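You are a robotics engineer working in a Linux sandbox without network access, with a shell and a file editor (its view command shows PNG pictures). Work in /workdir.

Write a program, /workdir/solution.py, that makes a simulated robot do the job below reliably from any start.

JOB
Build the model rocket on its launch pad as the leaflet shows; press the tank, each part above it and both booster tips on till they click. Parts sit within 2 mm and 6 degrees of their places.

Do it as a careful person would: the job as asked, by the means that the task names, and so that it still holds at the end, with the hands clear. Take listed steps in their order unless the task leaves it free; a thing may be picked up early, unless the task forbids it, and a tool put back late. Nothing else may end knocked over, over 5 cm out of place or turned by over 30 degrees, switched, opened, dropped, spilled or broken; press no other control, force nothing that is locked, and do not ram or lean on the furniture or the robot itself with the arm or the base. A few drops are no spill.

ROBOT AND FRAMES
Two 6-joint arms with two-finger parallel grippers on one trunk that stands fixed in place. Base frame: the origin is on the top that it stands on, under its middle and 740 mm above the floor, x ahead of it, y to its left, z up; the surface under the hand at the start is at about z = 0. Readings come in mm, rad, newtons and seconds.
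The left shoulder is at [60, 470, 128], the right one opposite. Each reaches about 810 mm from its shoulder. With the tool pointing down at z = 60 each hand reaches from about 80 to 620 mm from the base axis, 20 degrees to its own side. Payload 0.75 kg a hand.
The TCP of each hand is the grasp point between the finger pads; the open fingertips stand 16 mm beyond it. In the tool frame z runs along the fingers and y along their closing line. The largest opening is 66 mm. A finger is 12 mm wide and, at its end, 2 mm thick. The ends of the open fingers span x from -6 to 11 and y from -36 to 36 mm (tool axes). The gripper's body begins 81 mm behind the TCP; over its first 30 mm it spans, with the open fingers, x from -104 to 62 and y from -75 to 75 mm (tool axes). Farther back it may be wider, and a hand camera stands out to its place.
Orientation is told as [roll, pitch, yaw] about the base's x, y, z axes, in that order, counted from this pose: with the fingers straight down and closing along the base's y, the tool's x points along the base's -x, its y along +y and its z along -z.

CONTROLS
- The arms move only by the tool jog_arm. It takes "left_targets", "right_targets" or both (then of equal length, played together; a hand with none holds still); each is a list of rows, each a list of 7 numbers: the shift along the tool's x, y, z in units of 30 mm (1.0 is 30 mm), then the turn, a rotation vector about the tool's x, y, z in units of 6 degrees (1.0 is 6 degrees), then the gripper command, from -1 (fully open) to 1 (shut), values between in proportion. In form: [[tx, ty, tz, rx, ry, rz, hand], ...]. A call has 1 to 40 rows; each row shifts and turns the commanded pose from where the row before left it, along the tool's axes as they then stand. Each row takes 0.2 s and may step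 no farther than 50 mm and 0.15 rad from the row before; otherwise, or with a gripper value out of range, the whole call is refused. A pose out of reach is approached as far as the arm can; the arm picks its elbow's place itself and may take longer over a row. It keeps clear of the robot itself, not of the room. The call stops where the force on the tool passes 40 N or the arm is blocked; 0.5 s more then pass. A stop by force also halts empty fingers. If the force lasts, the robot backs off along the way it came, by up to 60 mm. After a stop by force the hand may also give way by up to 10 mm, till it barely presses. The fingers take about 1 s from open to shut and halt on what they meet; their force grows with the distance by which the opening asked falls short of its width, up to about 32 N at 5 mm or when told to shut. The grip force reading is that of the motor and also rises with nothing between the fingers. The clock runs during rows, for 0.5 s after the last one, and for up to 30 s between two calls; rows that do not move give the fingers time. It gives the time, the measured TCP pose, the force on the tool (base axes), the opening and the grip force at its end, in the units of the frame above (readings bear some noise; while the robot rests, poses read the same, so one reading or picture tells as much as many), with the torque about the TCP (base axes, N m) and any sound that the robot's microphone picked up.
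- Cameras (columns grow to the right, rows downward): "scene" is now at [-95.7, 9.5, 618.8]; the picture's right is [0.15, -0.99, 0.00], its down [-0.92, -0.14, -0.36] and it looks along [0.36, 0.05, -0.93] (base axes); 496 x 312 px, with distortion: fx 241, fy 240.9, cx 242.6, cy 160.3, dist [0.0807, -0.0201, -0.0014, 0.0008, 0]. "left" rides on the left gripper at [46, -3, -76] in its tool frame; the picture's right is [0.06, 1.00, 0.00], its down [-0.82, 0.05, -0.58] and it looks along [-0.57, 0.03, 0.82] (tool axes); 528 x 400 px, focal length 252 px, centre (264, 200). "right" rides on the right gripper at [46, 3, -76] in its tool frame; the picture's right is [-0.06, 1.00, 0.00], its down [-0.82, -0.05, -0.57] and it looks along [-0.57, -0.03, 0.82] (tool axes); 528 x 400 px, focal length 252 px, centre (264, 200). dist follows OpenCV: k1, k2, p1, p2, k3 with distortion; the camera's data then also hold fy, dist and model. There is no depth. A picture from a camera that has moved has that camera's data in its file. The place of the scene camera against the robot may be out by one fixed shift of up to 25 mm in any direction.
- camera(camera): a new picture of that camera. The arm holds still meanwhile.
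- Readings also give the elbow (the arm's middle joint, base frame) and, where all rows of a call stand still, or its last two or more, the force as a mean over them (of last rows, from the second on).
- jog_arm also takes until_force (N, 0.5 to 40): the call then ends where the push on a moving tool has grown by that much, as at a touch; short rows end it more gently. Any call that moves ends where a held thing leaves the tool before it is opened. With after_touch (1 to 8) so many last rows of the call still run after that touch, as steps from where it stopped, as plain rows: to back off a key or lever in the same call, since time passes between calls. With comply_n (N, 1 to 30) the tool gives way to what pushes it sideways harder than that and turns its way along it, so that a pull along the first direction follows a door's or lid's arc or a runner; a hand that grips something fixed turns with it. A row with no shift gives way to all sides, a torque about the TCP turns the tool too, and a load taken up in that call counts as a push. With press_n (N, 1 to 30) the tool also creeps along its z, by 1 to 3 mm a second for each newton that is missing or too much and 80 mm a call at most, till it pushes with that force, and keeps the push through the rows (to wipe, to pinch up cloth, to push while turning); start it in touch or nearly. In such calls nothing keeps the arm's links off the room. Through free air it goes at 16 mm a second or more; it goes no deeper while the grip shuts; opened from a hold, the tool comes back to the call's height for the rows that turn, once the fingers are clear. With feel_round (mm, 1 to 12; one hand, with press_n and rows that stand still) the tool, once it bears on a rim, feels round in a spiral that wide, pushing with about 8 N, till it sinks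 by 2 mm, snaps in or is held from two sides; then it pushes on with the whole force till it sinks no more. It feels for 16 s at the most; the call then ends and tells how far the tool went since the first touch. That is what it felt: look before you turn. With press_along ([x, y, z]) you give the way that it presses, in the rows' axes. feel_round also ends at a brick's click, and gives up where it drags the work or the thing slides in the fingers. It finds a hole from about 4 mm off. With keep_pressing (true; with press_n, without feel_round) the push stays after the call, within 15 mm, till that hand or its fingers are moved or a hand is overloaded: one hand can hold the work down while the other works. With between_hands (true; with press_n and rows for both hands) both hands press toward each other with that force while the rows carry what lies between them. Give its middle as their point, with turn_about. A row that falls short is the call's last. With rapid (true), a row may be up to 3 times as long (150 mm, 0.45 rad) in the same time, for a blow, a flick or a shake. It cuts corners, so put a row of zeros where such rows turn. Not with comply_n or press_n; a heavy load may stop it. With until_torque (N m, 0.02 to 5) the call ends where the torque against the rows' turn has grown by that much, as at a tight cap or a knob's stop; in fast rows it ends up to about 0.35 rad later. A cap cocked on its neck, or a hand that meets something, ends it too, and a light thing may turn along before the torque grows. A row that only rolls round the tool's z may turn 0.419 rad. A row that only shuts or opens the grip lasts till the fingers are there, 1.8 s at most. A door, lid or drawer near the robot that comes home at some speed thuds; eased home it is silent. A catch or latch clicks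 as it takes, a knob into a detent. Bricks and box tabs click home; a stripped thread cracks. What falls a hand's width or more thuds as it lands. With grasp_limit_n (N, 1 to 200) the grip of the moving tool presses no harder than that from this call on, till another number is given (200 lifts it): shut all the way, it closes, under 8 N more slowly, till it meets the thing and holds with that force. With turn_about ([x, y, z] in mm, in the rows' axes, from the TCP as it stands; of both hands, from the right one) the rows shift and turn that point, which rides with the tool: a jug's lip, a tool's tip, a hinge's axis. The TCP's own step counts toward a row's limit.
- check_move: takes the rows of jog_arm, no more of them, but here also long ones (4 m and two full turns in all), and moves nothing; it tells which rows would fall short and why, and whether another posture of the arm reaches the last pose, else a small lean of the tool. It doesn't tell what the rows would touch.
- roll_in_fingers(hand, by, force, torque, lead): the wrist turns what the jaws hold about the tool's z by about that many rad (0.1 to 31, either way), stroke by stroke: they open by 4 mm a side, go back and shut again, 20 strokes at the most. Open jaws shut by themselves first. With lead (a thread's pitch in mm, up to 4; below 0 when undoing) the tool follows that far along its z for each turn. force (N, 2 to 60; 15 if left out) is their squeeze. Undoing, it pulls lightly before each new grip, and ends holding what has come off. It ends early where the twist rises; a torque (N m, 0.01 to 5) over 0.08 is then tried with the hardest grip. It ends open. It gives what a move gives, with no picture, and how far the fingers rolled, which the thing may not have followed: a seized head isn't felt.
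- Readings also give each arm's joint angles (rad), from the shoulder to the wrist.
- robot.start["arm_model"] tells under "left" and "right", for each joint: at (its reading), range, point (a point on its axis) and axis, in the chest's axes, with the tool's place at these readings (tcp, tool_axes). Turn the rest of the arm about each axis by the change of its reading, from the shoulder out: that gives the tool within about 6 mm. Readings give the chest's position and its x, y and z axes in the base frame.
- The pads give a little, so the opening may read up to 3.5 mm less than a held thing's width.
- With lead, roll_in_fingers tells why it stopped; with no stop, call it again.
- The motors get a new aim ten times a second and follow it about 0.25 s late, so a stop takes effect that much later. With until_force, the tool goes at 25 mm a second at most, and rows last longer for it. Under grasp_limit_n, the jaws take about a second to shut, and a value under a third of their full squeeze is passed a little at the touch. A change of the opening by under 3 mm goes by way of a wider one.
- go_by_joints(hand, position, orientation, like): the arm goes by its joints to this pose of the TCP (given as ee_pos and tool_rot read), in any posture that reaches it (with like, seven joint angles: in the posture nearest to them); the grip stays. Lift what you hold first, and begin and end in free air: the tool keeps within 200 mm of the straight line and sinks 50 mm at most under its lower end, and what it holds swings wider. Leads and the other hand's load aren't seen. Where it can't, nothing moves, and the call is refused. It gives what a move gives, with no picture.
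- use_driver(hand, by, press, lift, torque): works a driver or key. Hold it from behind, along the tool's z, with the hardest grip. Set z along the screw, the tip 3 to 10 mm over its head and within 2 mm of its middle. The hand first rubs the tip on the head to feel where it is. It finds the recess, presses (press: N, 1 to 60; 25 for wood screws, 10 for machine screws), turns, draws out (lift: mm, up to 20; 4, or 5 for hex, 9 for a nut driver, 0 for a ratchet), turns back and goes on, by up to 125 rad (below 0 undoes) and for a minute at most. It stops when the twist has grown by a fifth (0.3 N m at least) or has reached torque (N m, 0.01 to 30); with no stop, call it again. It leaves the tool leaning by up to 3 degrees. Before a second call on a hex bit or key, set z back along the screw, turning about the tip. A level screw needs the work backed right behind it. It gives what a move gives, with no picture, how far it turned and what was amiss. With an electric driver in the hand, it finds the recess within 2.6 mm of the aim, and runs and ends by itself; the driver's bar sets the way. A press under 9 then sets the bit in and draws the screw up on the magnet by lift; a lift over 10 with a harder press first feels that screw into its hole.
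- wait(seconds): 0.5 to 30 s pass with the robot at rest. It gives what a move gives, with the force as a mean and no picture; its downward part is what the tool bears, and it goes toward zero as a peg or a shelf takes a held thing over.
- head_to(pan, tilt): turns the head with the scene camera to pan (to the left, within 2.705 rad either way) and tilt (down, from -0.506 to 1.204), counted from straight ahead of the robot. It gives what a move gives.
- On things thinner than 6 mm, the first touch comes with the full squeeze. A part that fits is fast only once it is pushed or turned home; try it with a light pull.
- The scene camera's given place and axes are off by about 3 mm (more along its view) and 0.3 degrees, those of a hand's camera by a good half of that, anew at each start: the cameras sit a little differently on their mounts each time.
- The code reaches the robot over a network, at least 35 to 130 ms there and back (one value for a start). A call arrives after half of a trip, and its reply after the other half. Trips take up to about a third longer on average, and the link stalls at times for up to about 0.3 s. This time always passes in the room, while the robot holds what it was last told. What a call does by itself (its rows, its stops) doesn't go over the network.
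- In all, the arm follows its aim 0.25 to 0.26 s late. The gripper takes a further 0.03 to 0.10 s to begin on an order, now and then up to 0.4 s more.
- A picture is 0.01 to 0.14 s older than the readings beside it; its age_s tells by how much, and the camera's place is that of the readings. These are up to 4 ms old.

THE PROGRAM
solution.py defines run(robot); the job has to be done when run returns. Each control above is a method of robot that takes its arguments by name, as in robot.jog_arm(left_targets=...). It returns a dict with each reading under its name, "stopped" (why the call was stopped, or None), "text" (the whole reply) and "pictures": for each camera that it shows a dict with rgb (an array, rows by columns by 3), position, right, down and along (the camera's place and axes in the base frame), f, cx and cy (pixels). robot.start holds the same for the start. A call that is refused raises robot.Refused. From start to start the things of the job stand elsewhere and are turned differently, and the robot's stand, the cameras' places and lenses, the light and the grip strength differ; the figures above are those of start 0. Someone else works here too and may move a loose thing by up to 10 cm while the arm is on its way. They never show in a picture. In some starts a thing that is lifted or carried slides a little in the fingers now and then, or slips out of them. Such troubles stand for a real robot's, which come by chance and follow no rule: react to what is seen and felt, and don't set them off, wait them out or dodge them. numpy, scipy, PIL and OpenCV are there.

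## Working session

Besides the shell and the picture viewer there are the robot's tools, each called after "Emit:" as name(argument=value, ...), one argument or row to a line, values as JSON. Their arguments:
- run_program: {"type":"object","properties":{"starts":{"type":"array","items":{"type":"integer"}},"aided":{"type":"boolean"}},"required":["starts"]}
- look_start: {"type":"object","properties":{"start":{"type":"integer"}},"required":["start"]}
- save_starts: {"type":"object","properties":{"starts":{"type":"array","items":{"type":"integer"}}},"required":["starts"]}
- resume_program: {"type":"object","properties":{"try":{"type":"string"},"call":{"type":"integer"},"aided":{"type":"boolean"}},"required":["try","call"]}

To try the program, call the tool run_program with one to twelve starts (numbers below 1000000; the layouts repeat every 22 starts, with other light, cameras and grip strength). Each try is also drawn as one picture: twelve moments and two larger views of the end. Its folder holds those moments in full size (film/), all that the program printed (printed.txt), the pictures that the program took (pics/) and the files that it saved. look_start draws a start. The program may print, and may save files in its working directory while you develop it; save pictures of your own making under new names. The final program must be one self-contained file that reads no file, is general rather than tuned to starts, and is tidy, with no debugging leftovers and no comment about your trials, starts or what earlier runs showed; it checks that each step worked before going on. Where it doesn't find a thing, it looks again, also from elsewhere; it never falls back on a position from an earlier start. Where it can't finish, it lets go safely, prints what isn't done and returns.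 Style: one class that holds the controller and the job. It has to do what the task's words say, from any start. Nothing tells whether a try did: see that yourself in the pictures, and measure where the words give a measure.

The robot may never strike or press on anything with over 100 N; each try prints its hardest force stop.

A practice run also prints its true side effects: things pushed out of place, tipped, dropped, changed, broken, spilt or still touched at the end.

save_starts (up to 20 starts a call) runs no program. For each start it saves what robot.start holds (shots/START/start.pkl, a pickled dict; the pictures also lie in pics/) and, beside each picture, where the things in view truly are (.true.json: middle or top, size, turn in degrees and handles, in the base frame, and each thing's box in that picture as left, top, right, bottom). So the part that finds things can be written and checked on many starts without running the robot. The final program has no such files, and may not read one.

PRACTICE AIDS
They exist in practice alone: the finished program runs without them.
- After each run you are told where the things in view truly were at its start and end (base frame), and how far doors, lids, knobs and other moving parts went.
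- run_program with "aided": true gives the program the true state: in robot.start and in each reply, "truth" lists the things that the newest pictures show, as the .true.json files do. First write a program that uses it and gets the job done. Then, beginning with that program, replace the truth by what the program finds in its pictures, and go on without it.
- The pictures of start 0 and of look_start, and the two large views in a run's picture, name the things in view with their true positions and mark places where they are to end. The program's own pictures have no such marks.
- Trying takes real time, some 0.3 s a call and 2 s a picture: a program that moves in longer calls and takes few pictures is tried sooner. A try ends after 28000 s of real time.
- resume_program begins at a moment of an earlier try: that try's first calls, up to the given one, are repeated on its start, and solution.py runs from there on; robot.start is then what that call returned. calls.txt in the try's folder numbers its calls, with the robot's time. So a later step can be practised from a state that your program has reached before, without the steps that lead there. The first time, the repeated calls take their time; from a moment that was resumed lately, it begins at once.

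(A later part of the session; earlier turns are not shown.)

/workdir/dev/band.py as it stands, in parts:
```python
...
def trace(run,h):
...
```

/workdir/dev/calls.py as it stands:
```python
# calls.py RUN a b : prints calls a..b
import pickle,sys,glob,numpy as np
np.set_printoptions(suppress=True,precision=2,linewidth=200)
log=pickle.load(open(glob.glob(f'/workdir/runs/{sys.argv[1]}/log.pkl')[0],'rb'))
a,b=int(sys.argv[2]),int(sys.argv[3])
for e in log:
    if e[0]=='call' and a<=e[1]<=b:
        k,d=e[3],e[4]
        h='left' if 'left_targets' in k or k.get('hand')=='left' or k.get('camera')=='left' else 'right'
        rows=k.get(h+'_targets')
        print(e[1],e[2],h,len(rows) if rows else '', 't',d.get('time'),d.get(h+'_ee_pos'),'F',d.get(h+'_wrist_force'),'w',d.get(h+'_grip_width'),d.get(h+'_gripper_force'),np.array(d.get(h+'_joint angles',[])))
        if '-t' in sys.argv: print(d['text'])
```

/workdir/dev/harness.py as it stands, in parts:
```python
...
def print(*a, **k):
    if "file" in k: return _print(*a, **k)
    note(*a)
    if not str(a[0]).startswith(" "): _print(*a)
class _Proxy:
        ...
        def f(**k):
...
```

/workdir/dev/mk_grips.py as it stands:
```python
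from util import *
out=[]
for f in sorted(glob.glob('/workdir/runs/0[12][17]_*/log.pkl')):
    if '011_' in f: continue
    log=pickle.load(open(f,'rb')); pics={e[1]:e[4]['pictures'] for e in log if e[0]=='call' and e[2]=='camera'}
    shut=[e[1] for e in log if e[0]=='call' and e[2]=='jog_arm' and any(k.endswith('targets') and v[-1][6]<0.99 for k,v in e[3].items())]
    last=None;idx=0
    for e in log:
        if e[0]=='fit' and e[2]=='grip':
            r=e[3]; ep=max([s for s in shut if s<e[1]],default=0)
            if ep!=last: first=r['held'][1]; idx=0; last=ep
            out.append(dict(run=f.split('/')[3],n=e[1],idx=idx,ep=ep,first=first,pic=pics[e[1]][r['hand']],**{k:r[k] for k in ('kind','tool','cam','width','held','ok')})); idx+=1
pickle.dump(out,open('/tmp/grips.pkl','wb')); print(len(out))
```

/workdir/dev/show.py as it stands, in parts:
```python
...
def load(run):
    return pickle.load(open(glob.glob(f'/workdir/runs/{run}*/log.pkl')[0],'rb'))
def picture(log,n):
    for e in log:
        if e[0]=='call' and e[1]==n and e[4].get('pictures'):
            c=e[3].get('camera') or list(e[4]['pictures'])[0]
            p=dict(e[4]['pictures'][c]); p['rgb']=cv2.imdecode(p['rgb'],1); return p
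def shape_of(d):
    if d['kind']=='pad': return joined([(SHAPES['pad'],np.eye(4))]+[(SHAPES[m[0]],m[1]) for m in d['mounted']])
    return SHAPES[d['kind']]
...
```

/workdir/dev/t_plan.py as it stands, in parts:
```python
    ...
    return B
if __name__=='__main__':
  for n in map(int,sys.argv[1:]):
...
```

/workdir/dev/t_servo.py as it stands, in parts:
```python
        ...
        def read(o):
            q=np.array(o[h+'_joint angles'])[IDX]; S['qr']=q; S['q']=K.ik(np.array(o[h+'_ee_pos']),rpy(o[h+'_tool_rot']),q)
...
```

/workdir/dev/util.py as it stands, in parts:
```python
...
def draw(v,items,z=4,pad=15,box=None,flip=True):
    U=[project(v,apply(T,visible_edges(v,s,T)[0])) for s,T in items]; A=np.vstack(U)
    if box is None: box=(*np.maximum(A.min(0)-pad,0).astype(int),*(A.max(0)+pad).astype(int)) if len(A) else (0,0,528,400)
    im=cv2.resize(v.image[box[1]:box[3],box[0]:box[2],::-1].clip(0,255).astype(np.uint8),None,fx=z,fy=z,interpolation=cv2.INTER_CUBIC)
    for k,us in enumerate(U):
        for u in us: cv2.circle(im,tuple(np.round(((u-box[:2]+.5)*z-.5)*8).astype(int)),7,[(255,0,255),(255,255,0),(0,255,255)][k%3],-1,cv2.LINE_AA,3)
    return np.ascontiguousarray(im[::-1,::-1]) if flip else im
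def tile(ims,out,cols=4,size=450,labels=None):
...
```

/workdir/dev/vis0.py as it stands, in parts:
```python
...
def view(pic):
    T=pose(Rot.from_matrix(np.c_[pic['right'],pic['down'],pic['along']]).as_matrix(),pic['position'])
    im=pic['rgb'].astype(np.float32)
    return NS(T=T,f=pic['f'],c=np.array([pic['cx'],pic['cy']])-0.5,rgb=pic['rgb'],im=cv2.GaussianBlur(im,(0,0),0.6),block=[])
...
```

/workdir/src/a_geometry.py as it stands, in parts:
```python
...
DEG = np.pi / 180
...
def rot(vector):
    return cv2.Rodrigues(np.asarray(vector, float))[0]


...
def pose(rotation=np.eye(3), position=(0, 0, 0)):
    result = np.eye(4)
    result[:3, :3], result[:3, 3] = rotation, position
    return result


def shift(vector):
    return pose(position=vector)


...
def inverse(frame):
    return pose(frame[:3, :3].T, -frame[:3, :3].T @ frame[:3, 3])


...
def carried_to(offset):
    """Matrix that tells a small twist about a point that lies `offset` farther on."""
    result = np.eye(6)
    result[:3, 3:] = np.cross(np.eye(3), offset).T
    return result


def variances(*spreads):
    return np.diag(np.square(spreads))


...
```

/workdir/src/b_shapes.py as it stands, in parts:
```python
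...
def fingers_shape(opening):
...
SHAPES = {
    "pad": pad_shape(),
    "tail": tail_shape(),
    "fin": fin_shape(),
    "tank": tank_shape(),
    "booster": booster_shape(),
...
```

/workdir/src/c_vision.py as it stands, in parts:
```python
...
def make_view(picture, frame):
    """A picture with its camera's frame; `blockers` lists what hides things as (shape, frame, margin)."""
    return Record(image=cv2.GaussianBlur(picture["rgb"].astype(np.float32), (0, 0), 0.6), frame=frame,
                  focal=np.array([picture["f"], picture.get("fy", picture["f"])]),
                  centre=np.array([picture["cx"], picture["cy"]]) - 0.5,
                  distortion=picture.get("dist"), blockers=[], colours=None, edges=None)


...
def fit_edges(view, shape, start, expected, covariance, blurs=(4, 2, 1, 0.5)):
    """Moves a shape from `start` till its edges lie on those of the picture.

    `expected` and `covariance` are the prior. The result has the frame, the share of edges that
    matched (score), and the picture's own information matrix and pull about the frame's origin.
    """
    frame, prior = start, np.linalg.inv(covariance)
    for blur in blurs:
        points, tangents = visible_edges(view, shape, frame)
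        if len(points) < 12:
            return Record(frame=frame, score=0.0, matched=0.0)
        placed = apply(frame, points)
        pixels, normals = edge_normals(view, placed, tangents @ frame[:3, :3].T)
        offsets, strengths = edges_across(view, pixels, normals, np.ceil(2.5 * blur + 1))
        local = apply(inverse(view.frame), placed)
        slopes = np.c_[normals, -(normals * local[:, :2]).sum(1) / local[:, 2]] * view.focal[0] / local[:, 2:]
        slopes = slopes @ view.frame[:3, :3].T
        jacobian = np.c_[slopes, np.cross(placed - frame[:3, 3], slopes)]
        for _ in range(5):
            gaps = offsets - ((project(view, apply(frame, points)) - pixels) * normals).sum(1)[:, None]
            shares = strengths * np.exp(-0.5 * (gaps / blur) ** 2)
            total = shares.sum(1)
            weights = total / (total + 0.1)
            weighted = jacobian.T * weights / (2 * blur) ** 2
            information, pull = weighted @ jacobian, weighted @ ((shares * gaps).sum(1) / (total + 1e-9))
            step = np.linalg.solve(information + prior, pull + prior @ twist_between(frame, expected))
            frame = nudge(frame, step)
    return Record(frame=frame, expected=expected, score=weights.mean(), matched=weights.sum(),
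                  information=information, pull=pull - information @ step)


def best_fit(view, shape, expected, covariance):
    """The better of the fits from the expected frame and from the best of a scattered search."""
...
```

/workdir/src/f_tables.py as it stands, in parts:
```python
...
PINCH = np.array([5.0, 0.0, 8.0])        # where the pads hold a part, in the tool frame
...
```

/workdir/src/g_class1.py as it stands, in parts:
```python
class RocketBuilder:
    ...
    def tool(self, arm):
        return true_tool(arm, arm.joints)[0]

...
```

View /workdir/pics/show.png

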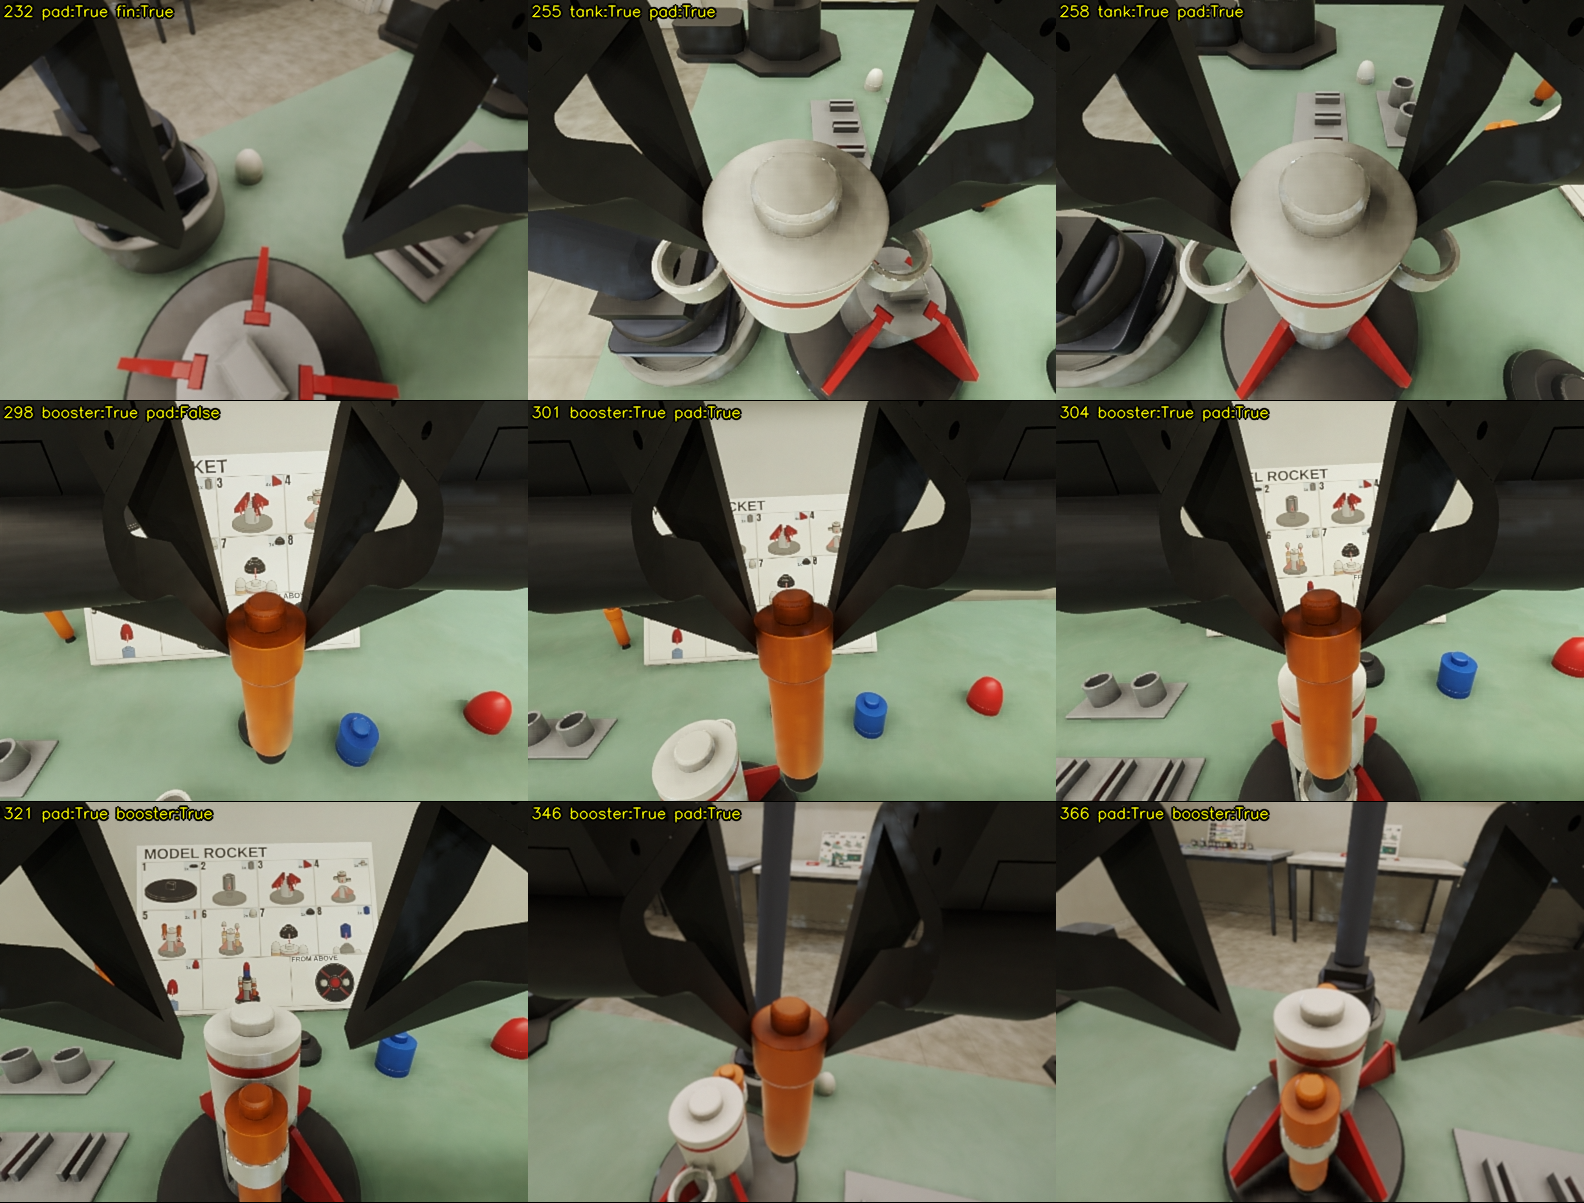

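```bash
cd /workdir/dev; cat > t_scenes.py <<'E'
from show import *
ims=[];labs=[]
box=list(map(int,sys.argv[1].split(',')))
for a in sys.argv[2:]:
    run,lo,hi=a.split(':'); log=load(run)
    for e in log:
        if e[0]=='call' and e[2]=='camera' and e[3]['camera']=='scene' and int(lo)<=e[1]<=int(hi):
            im=cv2.imdecode(e[4]['pictures']['scene']['rgb'],1)[box[1]:box[3],box[0]:box[2],::-1]
            ims.append(cv2.resize(im,None,fx=5,fy=5,interpolation=cv2.INTER_CUBIC)); labs.append(f"{run} {e[1]}")
tile(ims,'/workdir/pics/show.png',3,500,labs)
E
python t_scenes.py 190,120,290,220 021_start56:190:320 022_start56:270:330; python calls.py 021_start56 227 236; python calls.py 021_start56 246 282 | cut -c1-150
```

```text
227 jog_arm left 2 t 299.3 [101.1, 28.5, 60.5] F [-0.4, -1.0, -1.3] w 3.8 33.4 [ 1.48  0.39  0.    1.6  -0.01  1.15 -2.34]
228 jog_arm left 2 t 300.5 [101.1, 28.4, 60.5] F [-0.1, -1.5, -0.3] w 16.8 0.1 [ 1.48  0.39  0.    1.6  -0.01  1.15 -2.34]
229 jog_arm left 4 t 301.9 [100.7, 29.6, 107.1] F [-1.2, 0.5, -5.5] w 16.8 0.1 [ 1.48  0.34  0.    1.51 -0.01  1.29 -2.35]
230 go_by_joints left  t 302.6 [100.6, 29.3, 108.1] F [-0.1, -2.1, -0.8] w 16.8 0.1 [ 1.48  0.34  0.    1.51 -0.01  1.29 -2.35]
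231 jog_arm left 2 t 304.2 [100.6, 29.3, 108.2] F [0.3, -1.4, 0.6] w 65.9 0.0 [ 1.48  0.34  0.    1.51 -0.01  1.29 -2.35]
232 camera left  t None None F None w None None []
234 jog_arm left 37 t 313.0 [289.5, 471.7, 237.8] F [7.0, -0.7, 3.8] w 65.9 0.0 [-0.   -0.43  0.    1.96 -0.01  1.61  0.01]
235 camera right  t None None F None w None None []
246 jog_arm right 2 t 325.9 [63.7, -312.3, 39.5] F [-2.9, 6.4, 2.6] w 50.9 32.7 [ 1.62 -0.45  0.    2.68 -0.07  0.92 -0.05]
247 jog_arm right 3 t 327.1 [65.0, -314.0, 62.9] F [-2.5, -0.6, -7.4] w 50.9 32.7 [ 1.62 -0.52  0.    2.63 -0.07  1.05 -0.06]
248 go_by_joints right  t 327.9 [65.7, -313.6, 63.6] F [1.9, 2.0, -0.7] w 50.9 32.7 [ 1.61 -0.52  0.    2.63 -0.07  1.05 -0.06]
254 jog_arm right 22 t 333.8 [79.7, 2.9, 149.2] F [-0.3, 1.8, 3.4] w 50.9 32.9 [ 1.56  0.42  0.    1.24 -0.07  1.49 -0.1 ]
255 camera right  t None None F None w None None []
256 jog_arm right 5 t 336.4 [143.4, 2.3, 146.0] F [-3.2, -14.5, -4.9] w 50.9 32.5 [ 1.42  0.45  0.    1.21 -0.07  1.5  -0.24]
257 jog_arm right 2 t 337.4 [143.6, 4.1, 134.1] F [0.2, 1.2, 4.0] w 50.9 32.4 [ 1.42  0.45  0.    1.25 -0.07  1.45 -0.24]
258 camera right  t None None F None w None None []
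259 jog_arm right 2 t 339.3 [143.5, 4.5, 127.7] F [0.6, -3.9, 0.7] w 50.9 33.0 [ 1.42  0.46  0.    1.25 -0.07  1.44 -0.24]
260 jog_arm right 2 t 340.3 [143.0, 3.3, 127.2] F [-1.3, -13.3, -4.0] w 50.9 32.7 [ 1.42  0.47  0.    1.25 -0.07  1.45 -0.24]
261 jog_arm right 2 t 341.3 [142.3, 7.0, 130.1] F [-0.1, 2.1, -4.2] w 50.9 32.4 [ 1.43  0.47  0.    1.24 -0.07  1.45 -0.25]
262 jog_arm right 2 t 342.2 [142.3, 5.7, 129.9] F [3.1, 17.0, 0.3] w 50.9 33.3 [ 1.43  0.46  0.    1.25 -0.07  1.44 -0.24]
263 jog_arm right 2 t 343.2 [142.1, 4.4, 129.9] F [-1.5, -7.3, -1.7] w 50.9 32.8 [ 1.43  0.46  0.    1.25 -0.07  1.44 -0.24]
264 jog_arm right 2 t 344.2 [142.7, 4.4, 126.8] F [-3.0, -14.1, -2.8] w 50.9 33.1 [ 1.42  0.47  0.    1.25 -0.07  1.44 -0.24]
265 jog_arm right 2 t 345.2 [143.4, 5.8, 126.9] F [1.7, 9.2, 0.5] w 50.9 32.4 [ 1.42  0.47  0.    1.25 -0.07  1.44 -0.24]
266 jog_arm right 2 t 346.1 [143.0, 5.6, 124.5] F [1.1, 15.9, -0.1] w 50.9 33.1 [ 1.42  0.46  0.    1.26 -0.07  1.42 -0.24]
267 jog_arm right 2 t 347.1 [142.4, 4.5, 122.4] F [0.7, 11.4, -0.8] w 50.9 32.6 [ 1.42  0.46  0.    1.27 -0.06  1.42 -0.25]
268 jog_arm right 2 t 348.1 [143.2, 4.9, 122.4] F [0.6, 0.7, 3.1] w 50.9 33.5 [ 1.42  0.46  0.    1.27 -0.07  1.42 -0.25]
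269 jog_arm right 2 t 349.0 [143.2, 4.8, 122.1] F [0.3, 1.9, 2.6] w 50.9 32.9 [ 1.42  0.46  0.    1.27 -0.07  1.42 -0.25]
270 jog_arm right 2 t 350.0 [142.9, 3.9, 118.9] F [0.4, 3.6, 2.8] w 50.9 32.6 [ 1.42  0.46  0.    1.28 -0.07  1.41 -0.24]
271 jog_arm right 2 t 351.0 [142.7, 2.9, 115.7] F [0.7, -4.1, 0.8] w 50.9 33.2 [ 1.42  0.47  0.    1.28 -0.07  1.41 -0.24]
272 jog_arm right 2 t 351.9 [142.8, 3.6, 114.0] F [0.2, -1.6, 3.5] w 50.9 33.0 [ 1.42  0.47  0.    1.28 -0.07  1.41 -0.24]
273 jog_arm right 2 t 352.9 [142.8, 3.5, 114.0] F [0.6, 5.1, 13.3] w 50.9 32.7 [ 1.42  0.47  0.    1.28 -0.07  1.41 -0.24]
274 jog_arm right 2 t 353.9 [142.7, 3.6, 114.1] F [-1.1, -6.9, -6.8] w 50.9 32.6 [ 1.42  0.47  0.    1.28 -0.06  1.41 -0.24]
275 jog_arm right 2 t 355.0 [143.2, 3.9, 114.2] F [1.6, 6.0, -1.4] w 64.1 0.1 [ 1.42  0.47  0.    1.28 -0.07  1.41 -0.24]
276 jog_arm right 4 t 356.4 [143.1, 4.0, 173.6] F [-0.7, -0.1, -5.4] w 64.1 0.1 [ 1.42  0.45  0.    1.11 -0.07  1.59 -0.24]
277 go_by_joints right  t 357.1 [143.9, 5.0, 173.6] F [3.2, 13.2, 4.0] w 64.1 0.0 [ 1.42  0.45  0.    1.11 -0.07  1.59 -0.25]
278 jog_arm right 2 t 358.1 [143.5, 3.9, 173.8] F [-0.5, -0.9, -1.4] w 64.1 0.2 [ 1.42  0.45  0.    1.11 -0.07  1.6  -0.24]
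280 jog_arm right 21 t 363.3 [294.4, -475.8, 239.5] F [7.1, 0.4, 4.5] w 64.1 0.1 [ 0.03 -0.41  0.    1.94 -0.06  1.62  0.  ]
281 camera right  t None None F None w None None []
```

View /workdir/pics/show.png

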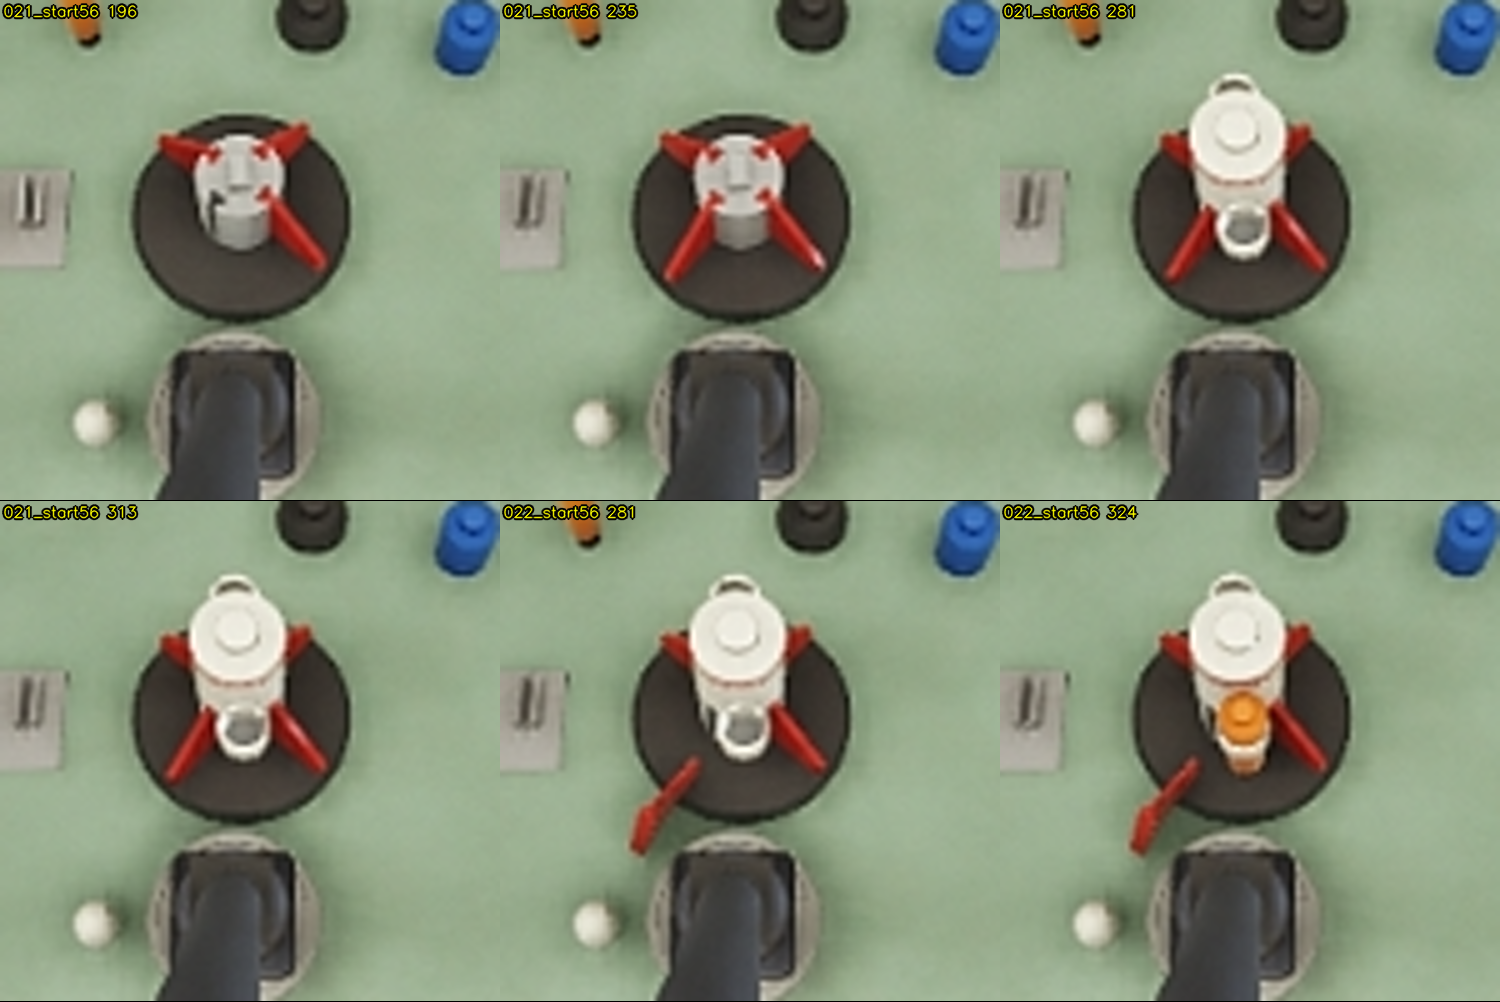

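```bash
cd /workdir/dev; cat > t_held.py <<'E'
from show import *
ims=[];labs=[]
for a in sys.argv[1:]:
    if ':' in a: run,a=a.split(':'); log=load(run)
    n=int(a); p=picture(log,n); d=[e[3] for e in log if e[0]=='fit' and e[1]==n and e[2]=='grip'][0]
    v=make_view(p,d['cam']); v.image=p['rgb'].astype(np.float32); v.blockers=[(fingers_shape(d['width']),d['tool'],0)]
    ims.append(draw(v,[(SHAPES[d['kind']],d['frame'])],z=5,pad=25)); labs.append(f"{run} {n} {np.arcsin(d['held'][1][0,2])/DEG:.1f}")
tile(ims,'/workdir/pics/show.png',min(len(ims),4),400,labs)
E
python t_held.py 022_start56:389 420 423 482 485; grep -h "grip tip" ../runs/021_*/trace.txt | cut -c1-150 | awk 'NR%2==1' | head -30; grep -h "click tip" ../runs/021_*/trace.txt | awk '{printf "%s %s; ",$5,$6}'
```

```text
[387 t529]   grip tip True w 25.8 hold [ 0.3 -0.3 -1. ] axis [9.7 0.1] chg [ 0.6  0.1 -0.2] [0.  0.4 0.1] 0.73/27/1.00 0.73/33/1.00
[425 t578]   grip tip True w 25.9 hold [ 0.  -0.5 -0.2] axis [-0.7 -0.1] chg [-0.   0.2  0.5] [-0.2  0.6  0. ] 0.79/29/1.00 0.81/30/1.00
[485 t636]   grip tip True w 25.8 hold [-0.9 -1.4 -0.7] axis [-0.3 -0.1] chg [ 0.6 -0.   0.3] [-0.   0.6  0. ] 0.79/28/1.00 0.80/29/1.00
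[521 t680]   grip tip True w 26.1 hold [-0.9 -1.4  0.1] axis [-11.4  -0.2] chg [ 0.3 -0.1  0.4] [-0.1  1.2  0.1] 0.83/32/0.99 0.85/34/0.99
[368 t493]   grip tip True w 26.0 hold [-0.2 -0.1  0.2] axis [-0.4 -0.2] chg [0.7 0.2 0.5] [ 0.   0.4 -0. ] 0.81/29/0.84 0.81/30/0.84
[410 t547]   grip tip True w 26.0 hold [-1.  -0.6 -0.3] axis [-0.5  0.1] chg [-0.5  0.   0.3] [ 0.   0.6 -0. ] 0.84/29/1.00 0.85/30/1.00
[438 t607]   grip tip True w 25.2 hold [-0.7 -1.7 -1. ] axis [-0.8 -0.3] chg [0.5 0.1 0.8] [-0.3  0.9  0. ] 0.77/27/1.00 0.79/28/1.00
[475 t656]   grip tip True w 25.6 hold [ 0.5 -1.7 -0.4] axis [-11.2   0.2] chg [0.1 0.  0.2] [ 0.1  1.1 -0.1] 0.70/29/0.98 0.73/30/0.99
[353 t460]   grip tip True w 25.5 hold [-0.1 -0.   0.4] axis [-0.9  0.2] chg [-0.1  0.   0.4] [-0.1  0.8  0. ] 0.83/28/1.00 0.82/28/1.00
[390 t506]   grip tip True w 25.9 hold [ 0.1 -1.5 -0.1] axis [-11.6  -0.3] chg [ 0.3 -0.1  0.2] [-0.1  1.4  0.1] 0.80/32/0.93 0.84/33/0.93
[361 t507]   grip tip True w 26.0 hold [-0.7 -1.   0.2] axis [-0.8  0.1] chg [0.1 0.  0.6] [-0.2  0.7  0. ] 0.72/26/0.81 0.76/34/0.72
[402 t564]   grip tip True w 26.0 hold [0.3 2.1 3.8] axis [16.6 -0.5] chg [-1.8  0.2  5.2] [ -0.  -16.5  -0.1] 0.69/31/1.00 0.79/39/1.00
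[410 t577]   grip tip True w 25.9 hold [0.5 2.  2.7] axis [16.8 -0.6] chg [ 0.1 -0.  -0.2] [ 0.1 -0.3  0.1] 0.74/37/0.91 0.71/26/0.92
[389 t559]   grip tip True w 25.4 hold [ 2.6 -0.4  4. ] axis [14.4 -0.3] chg [ 0.2  0.2 -0.4] [-0.   0.1 -0. ] 0.77/36/0.79 0.79/34/0.79
[428 t611]   grip tip True w 25.2 hold [-2.1 -0.6  0.5] axis [-27.   -0.3] chg [ 0.8 -0.2  1. ] [ 0.   8.2 -0. ] 0.70/25/0.91 0.76/28/0.92
[366 t503]   grip tip True w 25.9 hold [-0.4 -0.6  1.6] axis [-3.2  0.1] chg [ 0.  -0.   1.3] [ 0.2  2.9 -0.1] 0.76/28/1.00 0.82/30/1.00
[415 t561]   grip tip True w 25.8 hold [-0.9  0.5 -2.2] axis [-0.4  0.1] chg [ 0.4 -0.   0.2] [-0.   0.7 -0. ] 0.75/27/1.00 0.75/27/1.00
[367 t525]   grip tip True w 26.2 hold [-0.7  1.6 -0.6] axis [-0.6  0.3] chg [-0.2  0.   0.4] [0.1 0.5 0. ] 0.81/32/1.00 0.83/32/1.00
[406 t575]   grip tip True w 25.8 hold [ 0.2  1.7 -0.2] axis [-11.    0.1] chg [ 0.3 -0.1  0.2] [ 0.1  1.1 -0.2] 0.82/33/1.00 0.83/33/1.00
[513 t662]   grip tip True w 25.8 hold [-0.4 -0.   0.9] axis [-0.7  0.2] chg [-0.2 -0.   0.8] [-0.   0.6  0. ] 0.75/26/1.00 0.78/35/1.00
[555 t712]   grip tip True w 25.8 hold [-0.1  0.   0.3] axis [-11.1   0.1] chg [0.1 0.1 0.4] [ 0.1  1.  -0.1] 0.79/29/1.00 0.80/31/1.00
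[425 t608]   grip tip True w 25.2 hold [-0.7 -0.  -0.7] axis [-11.1  -0.2] chg [0.  0.  0.5] [-0.1  1.3  0.1] 0.75/27/0.99 0.79/28/0.99
[468 t666]   grip tip True w 25.7 hold [ 0.3 -2.5 -1. ] axis [-0.8 -0.3] chg [-0.  -0.1 -0.1] [-0.3  0.6 -0. ] 0.81/40/1.00 0.82/39/1.00
True 2.2; True 1.4; True -0.5; True 1.2; True 0.1; True -0.3; True -0.0; True 0.6; True -0.7; True 0.2; True 0.7; True -6.1; True -6.4; True -2.0; True -1.3; True -0.2; True -1.8; True 0.4; True -4.2; True 1.3; True -0.1; True -0.3; 
```

View /workdir/pics/show.png

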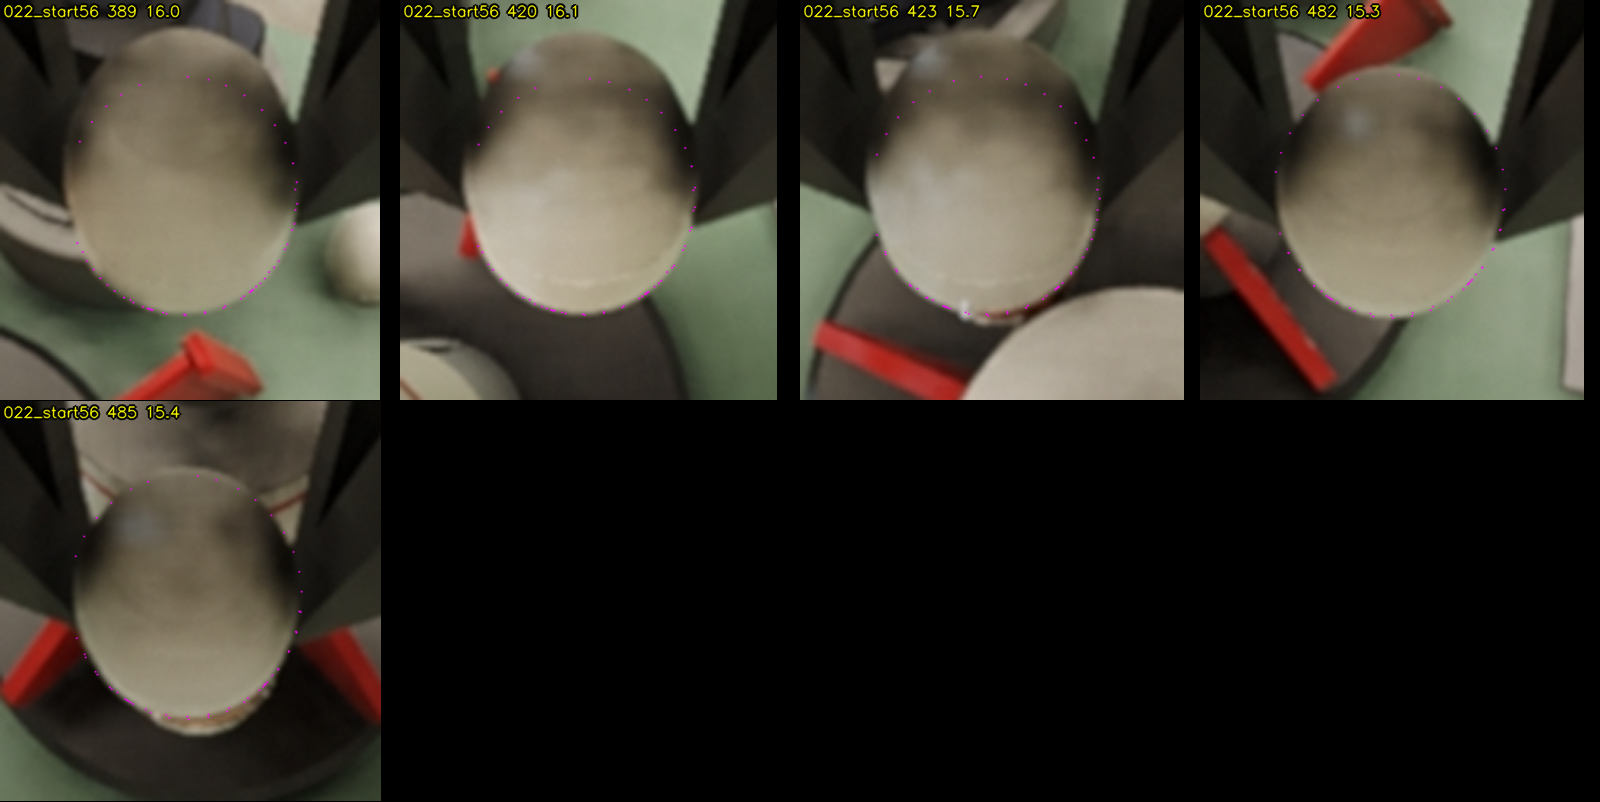

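```bash
cd /workdir/dev; sed -i "s#0\[12\]\[17\]_\*#0[12][1257]_*#; s/if '011_' in f: continue/if '011_' in f or '012_' in f: continue/" mk_grips.py; python mk_grips.py; cat > t_cover.py <<'E'
from util import *
import util
src=open('/workdir/src/c_vision.py').read()
src=src.replace("score=weights.mean(),","score=weights.mean(), cover=np.average(weights, weights=1 / np.exp(-0.5 * (np.linalg.norm(pixels - pixels[:, None], axis=2) * local[:, 2] / view.focal[0] / RAD) ** 2).sum(0)),").replace("score=0.0,","score=0.0, cover=0.0,")
exec(src+"\nRAD=1.2",vars(util))
G=pickle.load(open('/tmp/grips.pkl','rb'))
def check(g,prior):
    kind=g['kind']
    p=dict(g['pic']); p['rgb']=cv2.imdecode(p['rgb'],1); v=make_view(p,g['cam']); tool=g['tool']; v.blockers=[(fingers_shape(g['width']),tool,2.0)]
    def fit_from(tilt,spreads):
        grip = pose(rot((0, tilt, 0)), PINCH) @ shift(-PINCH) @ prior
        spread = carried_to(tool[:3, :3] @ (grip[:3, 3] - PINCH)) @ np.kron(np.eye(2), tool[:3, :3])
        return util.best_fit(v, SHAPES[kind], tool @ grip, spread @ variances(*spreads) @ spread.T)
    return [fit_from(0,(1.2, 1.8, 1.2, 0.012, 0.02, 0.03)),fit_from(0,(4, 1.8, 6, 0.02, 0.15, 0.05))]
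def pitch(g,f): return np.arcsin((inverse(g['tool'])@f.frame)[0,2])/DEG
def nominal(g):
    import re
    L=[l for l in open(f"/workdir/runs/{g['run']}/trace.txt") if '  grip ' in l and int(l[1:].split()[0])>g['ep']][0]
    a=[np.array(x.split(),float) for x in re.findall(r'\[([-\d. e+]+)\]',L)]
    F=g['first']; return pose(rot(-a[3]*DEG)@F[:3,:3],F[:3,3]-a[2])
if __name__=='__main__':
  for kind in sys.argv[1:]:
    n=0
    for g in G:
        if g['kind']!=kind or g['idx']>1: continue
        P=nominal(g); a,b=check(g,P); n+=1
        if b.score>a.score+.04 or b.cover>a.cover+.04: print(kind,g['run'],g['n'],'firm %.2f %.2f slid %.2f %.2f'%(a.score,a.cover,b.score,b.cover),'d %.2f %.2f'%(b.score-a.score,b.cover-a.cover),'dpitch %.1f'%(pitch(g,b)-pitch(g,a)),'dfoot',(inverse(g['tool'])@b.frame-inverse(g['tool'])@a.frame)[:3,3].round(1))
    print(kind,n)
E
python t_cover.py tip nose booster > /tmp/o1 & python t_cover.py fin "upper stage" > /tmp/o2; wait; cat /tmp/o1 /tmp/o2
```

```text
1099
tip 015_start15 366 firm 0.79 0.79 slid 0.83 0.84 d 0.05 0.05 dpitch -1.6 dfoot [ 0.  -0.   0.7]
tip 015_start22 327 firm 0.70 0.71 slid 0.77 0.64 d 0.07 -0.07 dpitch 16.1 dfoot [-1.8 -0.1  5.1]
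tip 015_start22 332 firm 0.64 0.66 slid 0.75 0.61 d 0.10 -0.04 dpitch 15.7 dfoot [-1.4 -0.1  3.5]
tip 017_start24 397 firm 0.70 0.69 slid 0.80 0.80 d 0.09 0.11 dpitch -4.4 dfoot [ 0.5 -0.   0.1]
tip 017_start24 400 firm 0.69 0.68 slid 0.75 0.75 d 0.06 0.06 dpitch -4.4 dfoot [ 0.6 -0.   0.1]
tip 017_start27 379 firm 0.81 0.81 slid 0.86 0.86 d 0.05 0.05 dpitch -2.2 dfoot [-0. -0.  1.]
tip 017_start32 394 firm 0.70 0.72 slid 0.77 0.75 d 0.07 0.03 dpitch 2.6 dfoot [ 0.4 -0.1 -1.7]
tip 017_start32 398 firm 0.64 0.56 slid 0.68 0.64 d 0.04 0.08 dpitch 3.8 dfoot [ 0.   0.3 -3. ]
tip 017_start33 341 firm 0.75 0.76 slid 0.79 0.80 d 0.04 0.04 dpitch -5.6 dfoot [0.2 0.1 1.6]
tip 017_start36 405 firm 0.76 0.75 slid 0.80 0.80 d 0.05 0.05 dpitch -2.3 dfoot [0.2 0.  0.6]
tip 017_start36 410 firm 0.77 0.77 slid 0.82 0.82 d 0.05 0.05 dpitch -2.1 dfoot [0.2 0.  0.5]
tip 017_start39 387 firm 0.68 0.67 slid 0.80 0.79 d 0.12 0.12 dpitch -3.7 dfoot [ 0.5 -0.   0.2]
tip 017_start39 391 firm 0.67 0.66 slid 0.81 0.81 d 0.14 0.14 dpitch -4.4 dfoot [ 0.6 -0.   0.1]
tip 021_start45 390 firm 0.62 0.60 slid 0.76 0.67 d 0.14 0.08 dpitch 5.7 dfoot [-2.3  0.1  7.1]
tip 021_start57 393 firm 0.81 0.81 slid 0.85 0.85 d 0.04 0.04 dpitch -2.0 dfoot [ 0.1 -0.   0.5]
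tip 021_start58 402 firm 0.69 0.69 slid 0.78 0.68 d 0.09 -0.00 dpitch 17.3 dfoot [-2.2  0.2  5.5]
tip 021_start59 389 firm 0.69 0.71 slid 0.76 0.65 d 0.08 -0.05 dpitch 14.2 dfoot [-1.2  0.   3.6]
tip 021_start59 428 firm 0.71 0.70 slid 0.76 0.77 d 0.06 0.06 dpitch -7.0 dfoot [0.7 0.  0.7]
tip 021_start59 431 firm 0.62 0.62 slid 0.72 0.72 d 0.10 0.10 dpitch -4.5 dfoot [ 0.4 -0.   0.5]
tip 021_start60 366 firm 0.76 0.76 slid 0.82 0.82 d 0.06 0.06 dpitch -2.0 dfoot [0.  0.  0.7]
tip 021_start60 369 firm 0.73 0.75 slid 0.79 0.80 d 0.05 0.05 dpitch -2.8 dfoot [-0.1  0.   1.2]
tip 021_start60 418 firm 0.76 0.77 slid 0.80 0.81 d 0.04 0.04 dpitch -3.0 dfoot [-0.1  0.   1.2]
tip 021_start66 370 firm 0.74 0.77 slid 0.79 0.80 d 0.05 0.04 dpitch -2.5 dfoot [-0.1 -0.   1.1]
tip 021_start70 516 firm 0.74 0.75 slid 0.79 0.69 d 0.06 -0.06 dpitch 16.0 dfoot [-1.2 -0.1  2.9]
tip 022_start56 389 firm 0.67 0.69 slid 0.77 0.66 d 0.10 -0.03 dpitch 16.4 dfoot [-1.5 -0.2  3.8]
tip 022_start56 482 firm 0.66 0.67 slid 0.77 0.72 d 0.10 0.05 dpitch 5.7 dfoot [ 0.4 -0.3 -1.5]
tip 022_start56 485 firm 0.64 0.63 slid 0.78 0.71 d 0.13 0.08 dpitch 4.6 dfoot [-0.2  0.2 -1.7]
tip 124
nose 015_start18 607 firm 0.71 0.71 slid 0.74 0.75 d 0.03 0.04 dpitch -2.1 dfoot [0.2 0.  0.4]
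nose 60
booster 148
fin 015_start16 122 firm 0.57 0.42 slid 0.88 0.87 d 0.30 0.45 dpitch -2.6 dfoot [-0.9  0.1 11.1]
fin 015_start16 127 firm 0.65 0.47 slid 0.89 0.88 d 0.24 0.41 dpitch -1.1 dfoot [-0.9 -0.1 10.5]
fin 015_start17 112 firm 0.85 0.80 slid 0.87 0.87 d 0.03 0.07 dpitch -0.3 dfoot [-0.2  0.   1.5]
fin 015_start28 439 firm 0.75 0.75 slid 0.79 0.76 d 0.05 0.01 dpitch 1.1 dfoot [6.9 0.  0.1]
fin 017_start27 89 firm 0.78 0.79 slid 0.84 0.78 d 0.07 -0.01 dpitch 2.5 dfoot [-2.5  0.4  0. ]
fin 017_start32 87 firm 0.71 0.76 slid 0.84 0.75 d 0.13 -0.01 dpitch 1.7 dfoot [-1.1 -0.  -1.8]
fin 017_start32 128 firm 0.76 0.82 slid 0.86 0.80 d 0.11 -0.02 dpitch 2.1 dfoot [-1.8  0.1 -0.6]
fin 017_start36 161 firm 0.73 0.76 slid 0.87 0.84 d 0.14 0.09 dpitch 2.0 dfoot [-1.9 -0.5  0.3]
fin 021_start47 158 firm 0.82 0.83 slid 0.88 0.86 d 0.05 0.03 dpitch 2.8 dfoot [-2.3  0.1 -1.1]
fin 021_start53 148 firm 0.80 0.79 slid 0.85 0.80 d 0.05 0.01 dpitch 2.3 dfoot [-2.2 -0.   0. ]
fin 021_start57 121 firm 0.81 0.84 slid 0.88 0.82 d 0.06 -0.02 dpitch 2.4 dfoot [-2.2  0.1 -0.4]
fin 021_start57 125 firm 0.82 0.84 slid 0.86 0.80 d 0.04 -0.04 dpitch 2.3 dfoot [-2.2  0.3 -0.1]
fin 021_start58 89 firm 0.78 0.77 slid 0.83 0.76 d 0.05 -0.01 dpitch 2.1 dfoot [-2.3 -0.1  0.6]
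fin 021_start59 128 firm 0.76 0.80 slid 0.86 0.80 d 0.10 0.00 dpitch 2.8 dfoot [-2.5 -0.2 -0.6]
fin 021_start59 178 firm 0.75 0.77 slid 0.82 0.76 d 0.07 -0.00 dpitch 2.6 dfoot [-1.9 -0.3 -1.6]
fin 021_start72 102 firm 0.77 0.81 slid 0.86 0.79 d 0.08 -0.03 dpitch 2.1 dfoot [-1.7  0.2 -0.9]
fin 295
upper stage 60
```

```bash
cd /workdir/dev; cat > t_cover2.py <<'E'
from t_cover import *
from show import load,picture,shape_of
import collections
out=collections.defaultdict(list)
for run in sys.argv[1:]:
    log=load(run)
    for e in log:
        if e[0]=='fit' and e[3]['ok']:
            d=e[3]; v=make_view(picture(log,e[1]),d['cam']); v.blockers=[(fingers_shape(d['width']),d['tool'],2.0)]
            if d['held'] and e[2]=='locate': v.blockers.append((SHAPES[d['held'][0]],d['tool']@d['held'][1],1.0))
            F=d['fit'].frame if e[2]=='locate' else d['frame']
            if e[2]=='locate': v.frame=d['cam0']
            f=util.fit_edges(v,shape_of(d),F,F,variances(1,1,1,.01,.01,.01),(2,1,.5))
            out[(e[2],d['kind'])].append((f.score,f.cover))
for k in sorted(out):
    a=np.array(out[k]); d=a[:,1]-a[:,0]
    print(k,len(a),'score %.2f min %.2f'%(a[:,0].mean(),a[:,0].min()),'cover min %.2f'%a[:,1].min(),'d mean %.3f min %.2f max %.2f'%(d.mean(),d.min(),d.max()))
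E
python t_cover2.py 021_start45 021_start52 021_start57 021_start60 020_start7 020_start16 > /tmp/o1 & python t_cover2.py 021_start47 021_start58 021_start66 021_start72 018_start0 018_start3 > /tmp/o2; wait; cat /tmp/o1 /tmp/o2
```

```text
('grip', 'adapter') 8 score 0.76 min 0.74 cover min 0.72 d mean 0.011 min -0.02 max 0.03
('grip', 'booster') 17 score 0.77 min 0.71 cover min 0.72 d mean 0.014 min -0.01 max 0.04
('grip', 'fin') 52 score 0.84 min 0.72 cover min 0.72 d mean -0.013 min -0.06 max 0.04
('grip', 'nose') 8 score 0.80 min 0.75 cover min 0.73 d mean -0.005 min -0.02 max 0.01
('grip', 'tail') 12 score 0.81 min 0.73 cover min 0.76 d mean 0.006 min -0.01 max 0.04
('grip', 'tank') 8 score 0.78 min 0.76 cover min 0.76 d mean -0.002 min -0.01 max 0.00
('grip', 'tip') 16 score 0.79 min 0.69 cover min 0.66 d mean 0.004 min -0.03 max 0.03
('grip', 'upper stage') 8 score 0.79 min 0.76 cover min 0.80 d mean 0.024 min 0.02 max 0.03
('locate', 'adapter') 12 score 0.78 min 0.75 cover min 0.76 d mean 0.016 min 0.00 max 0.04
('locate', 'booster') 32 score 0.75 min 0.48 cover min 0.48 d mean 0.019 min -0.02 max 0.06
('locate', 'fin') 153 score 0.78 min 0.45 cover min 0.43 d mean -0.000 min -0.09 max 0.10
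('locate', 'nose') 12 score 0.80 min 0.73 cover min 0.70 d mean -0.007 min -0.03 max 0.01
('locate', 'pad') 194 score 0.78 min 0.56 cover min 0.55 d mean 0.005 min -0.04 max 0.08
('locate', 'rack') 23 score 0.82 min 0.75 cover min 0.75 d mean -0.000 min -0.00 max 0.00
('locate', 'tail') 24 score 0.81 min 0.74 cover min 0.76 d mean 0.021 min -0.01 max 0.07
('locate', 'tank') 12 score 0.81 min 0.79 cover min 0.79 d mean 0.015 min 0.00 max 0.03
('locate', 'tip') 24 score 0.84 min 0.70 cover min 0.74 d mean 0.002 min -0.02 max 0.04
('locate', 'upper stage') 12 score 0.81 min 0.78 cover min 0.79 d mean 0.022 min 0.01 max 0.04
('grip', 'adapter') 11 score 0.75 min 0.73 cover min 0.72 d mean 0.010 min -0.01 max 0.02
('grip', 'booster') 22 score 0.79 min 0.68 cover min 0.72 d mean 0.017 min -0.01 max 0.04
('grip', 'fin') 84 score 0.85 min 0.72 cover min 0.64 d mean -0.009 min -0.10 max 0.04
('grip', 'nose') 10 score 0.79 min 0.69 cover min 0.68 d mean -0.004 min -0.01 max 0.01
('grip', 'tail') 13 score 0.76 min 0.65 cover min 0.69 d mean 0.019 min -0.01 max 0.05
('grip', 'tank') 11 score 0.75 min 0.68 cover min 0.66 d mean -0.002 min -0.02 max 0.01
('grip', 'tip') 23 score 0.80 min 0.73 cover min 0.64 d mean -0.010 min -0.12 max 0.02
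('grip', 'upper stage') 11 score 0.77 min 0.72 cover min 0.73 d mean 0.020 min 0.01 max 0.03
('locate', 'adapter') 23 score 0.78 min 0.65 cover min 0.64 d mean 0.003 min -0.03 max 0.03
('locate', 'booster') 54 score 0.77 min 0.50 cover min 0.50 d mean 0.021 min -0.00 max 0.11
('locate', 'fin') 198 score 0.84 min 0.60 cover min 0.67 d mean 0.003 min -0.06 max 0.11
('locate', 'nose') 18 score 0.80 min 0.72 cover min 0.70 d mean -0.006 min -0.03 max 0.02
('locate', 'pad') 214 score 0.77 min 0.51 cover min 0.53 d mean 0.007 min -0.04 max 0.09
('locate', 'rack') 21 score 0.83 min 0.75 cover min 0.74 d mean -0.000 min -0.00 max 0.00
('locate', 'tail') 35 score 0.78 min 0.00 cover min 0.00 d mean 0.008 min -0.03 max 0.05
('locate', 'tank') 23 score 0.79 min 0.73 cover min 0.73 d mean 0.020 min -0.01 max 0.05
('locate', 'tip') 46 score 0.84 min 0.59 cover min 0.63 d mean 0.003 min -0.02 max 0.04
('locate', 'upper stage') 22 score 0.81 min 0.75 cover min 0.78 d mean 0.019 min -0.00 max 0.04
```

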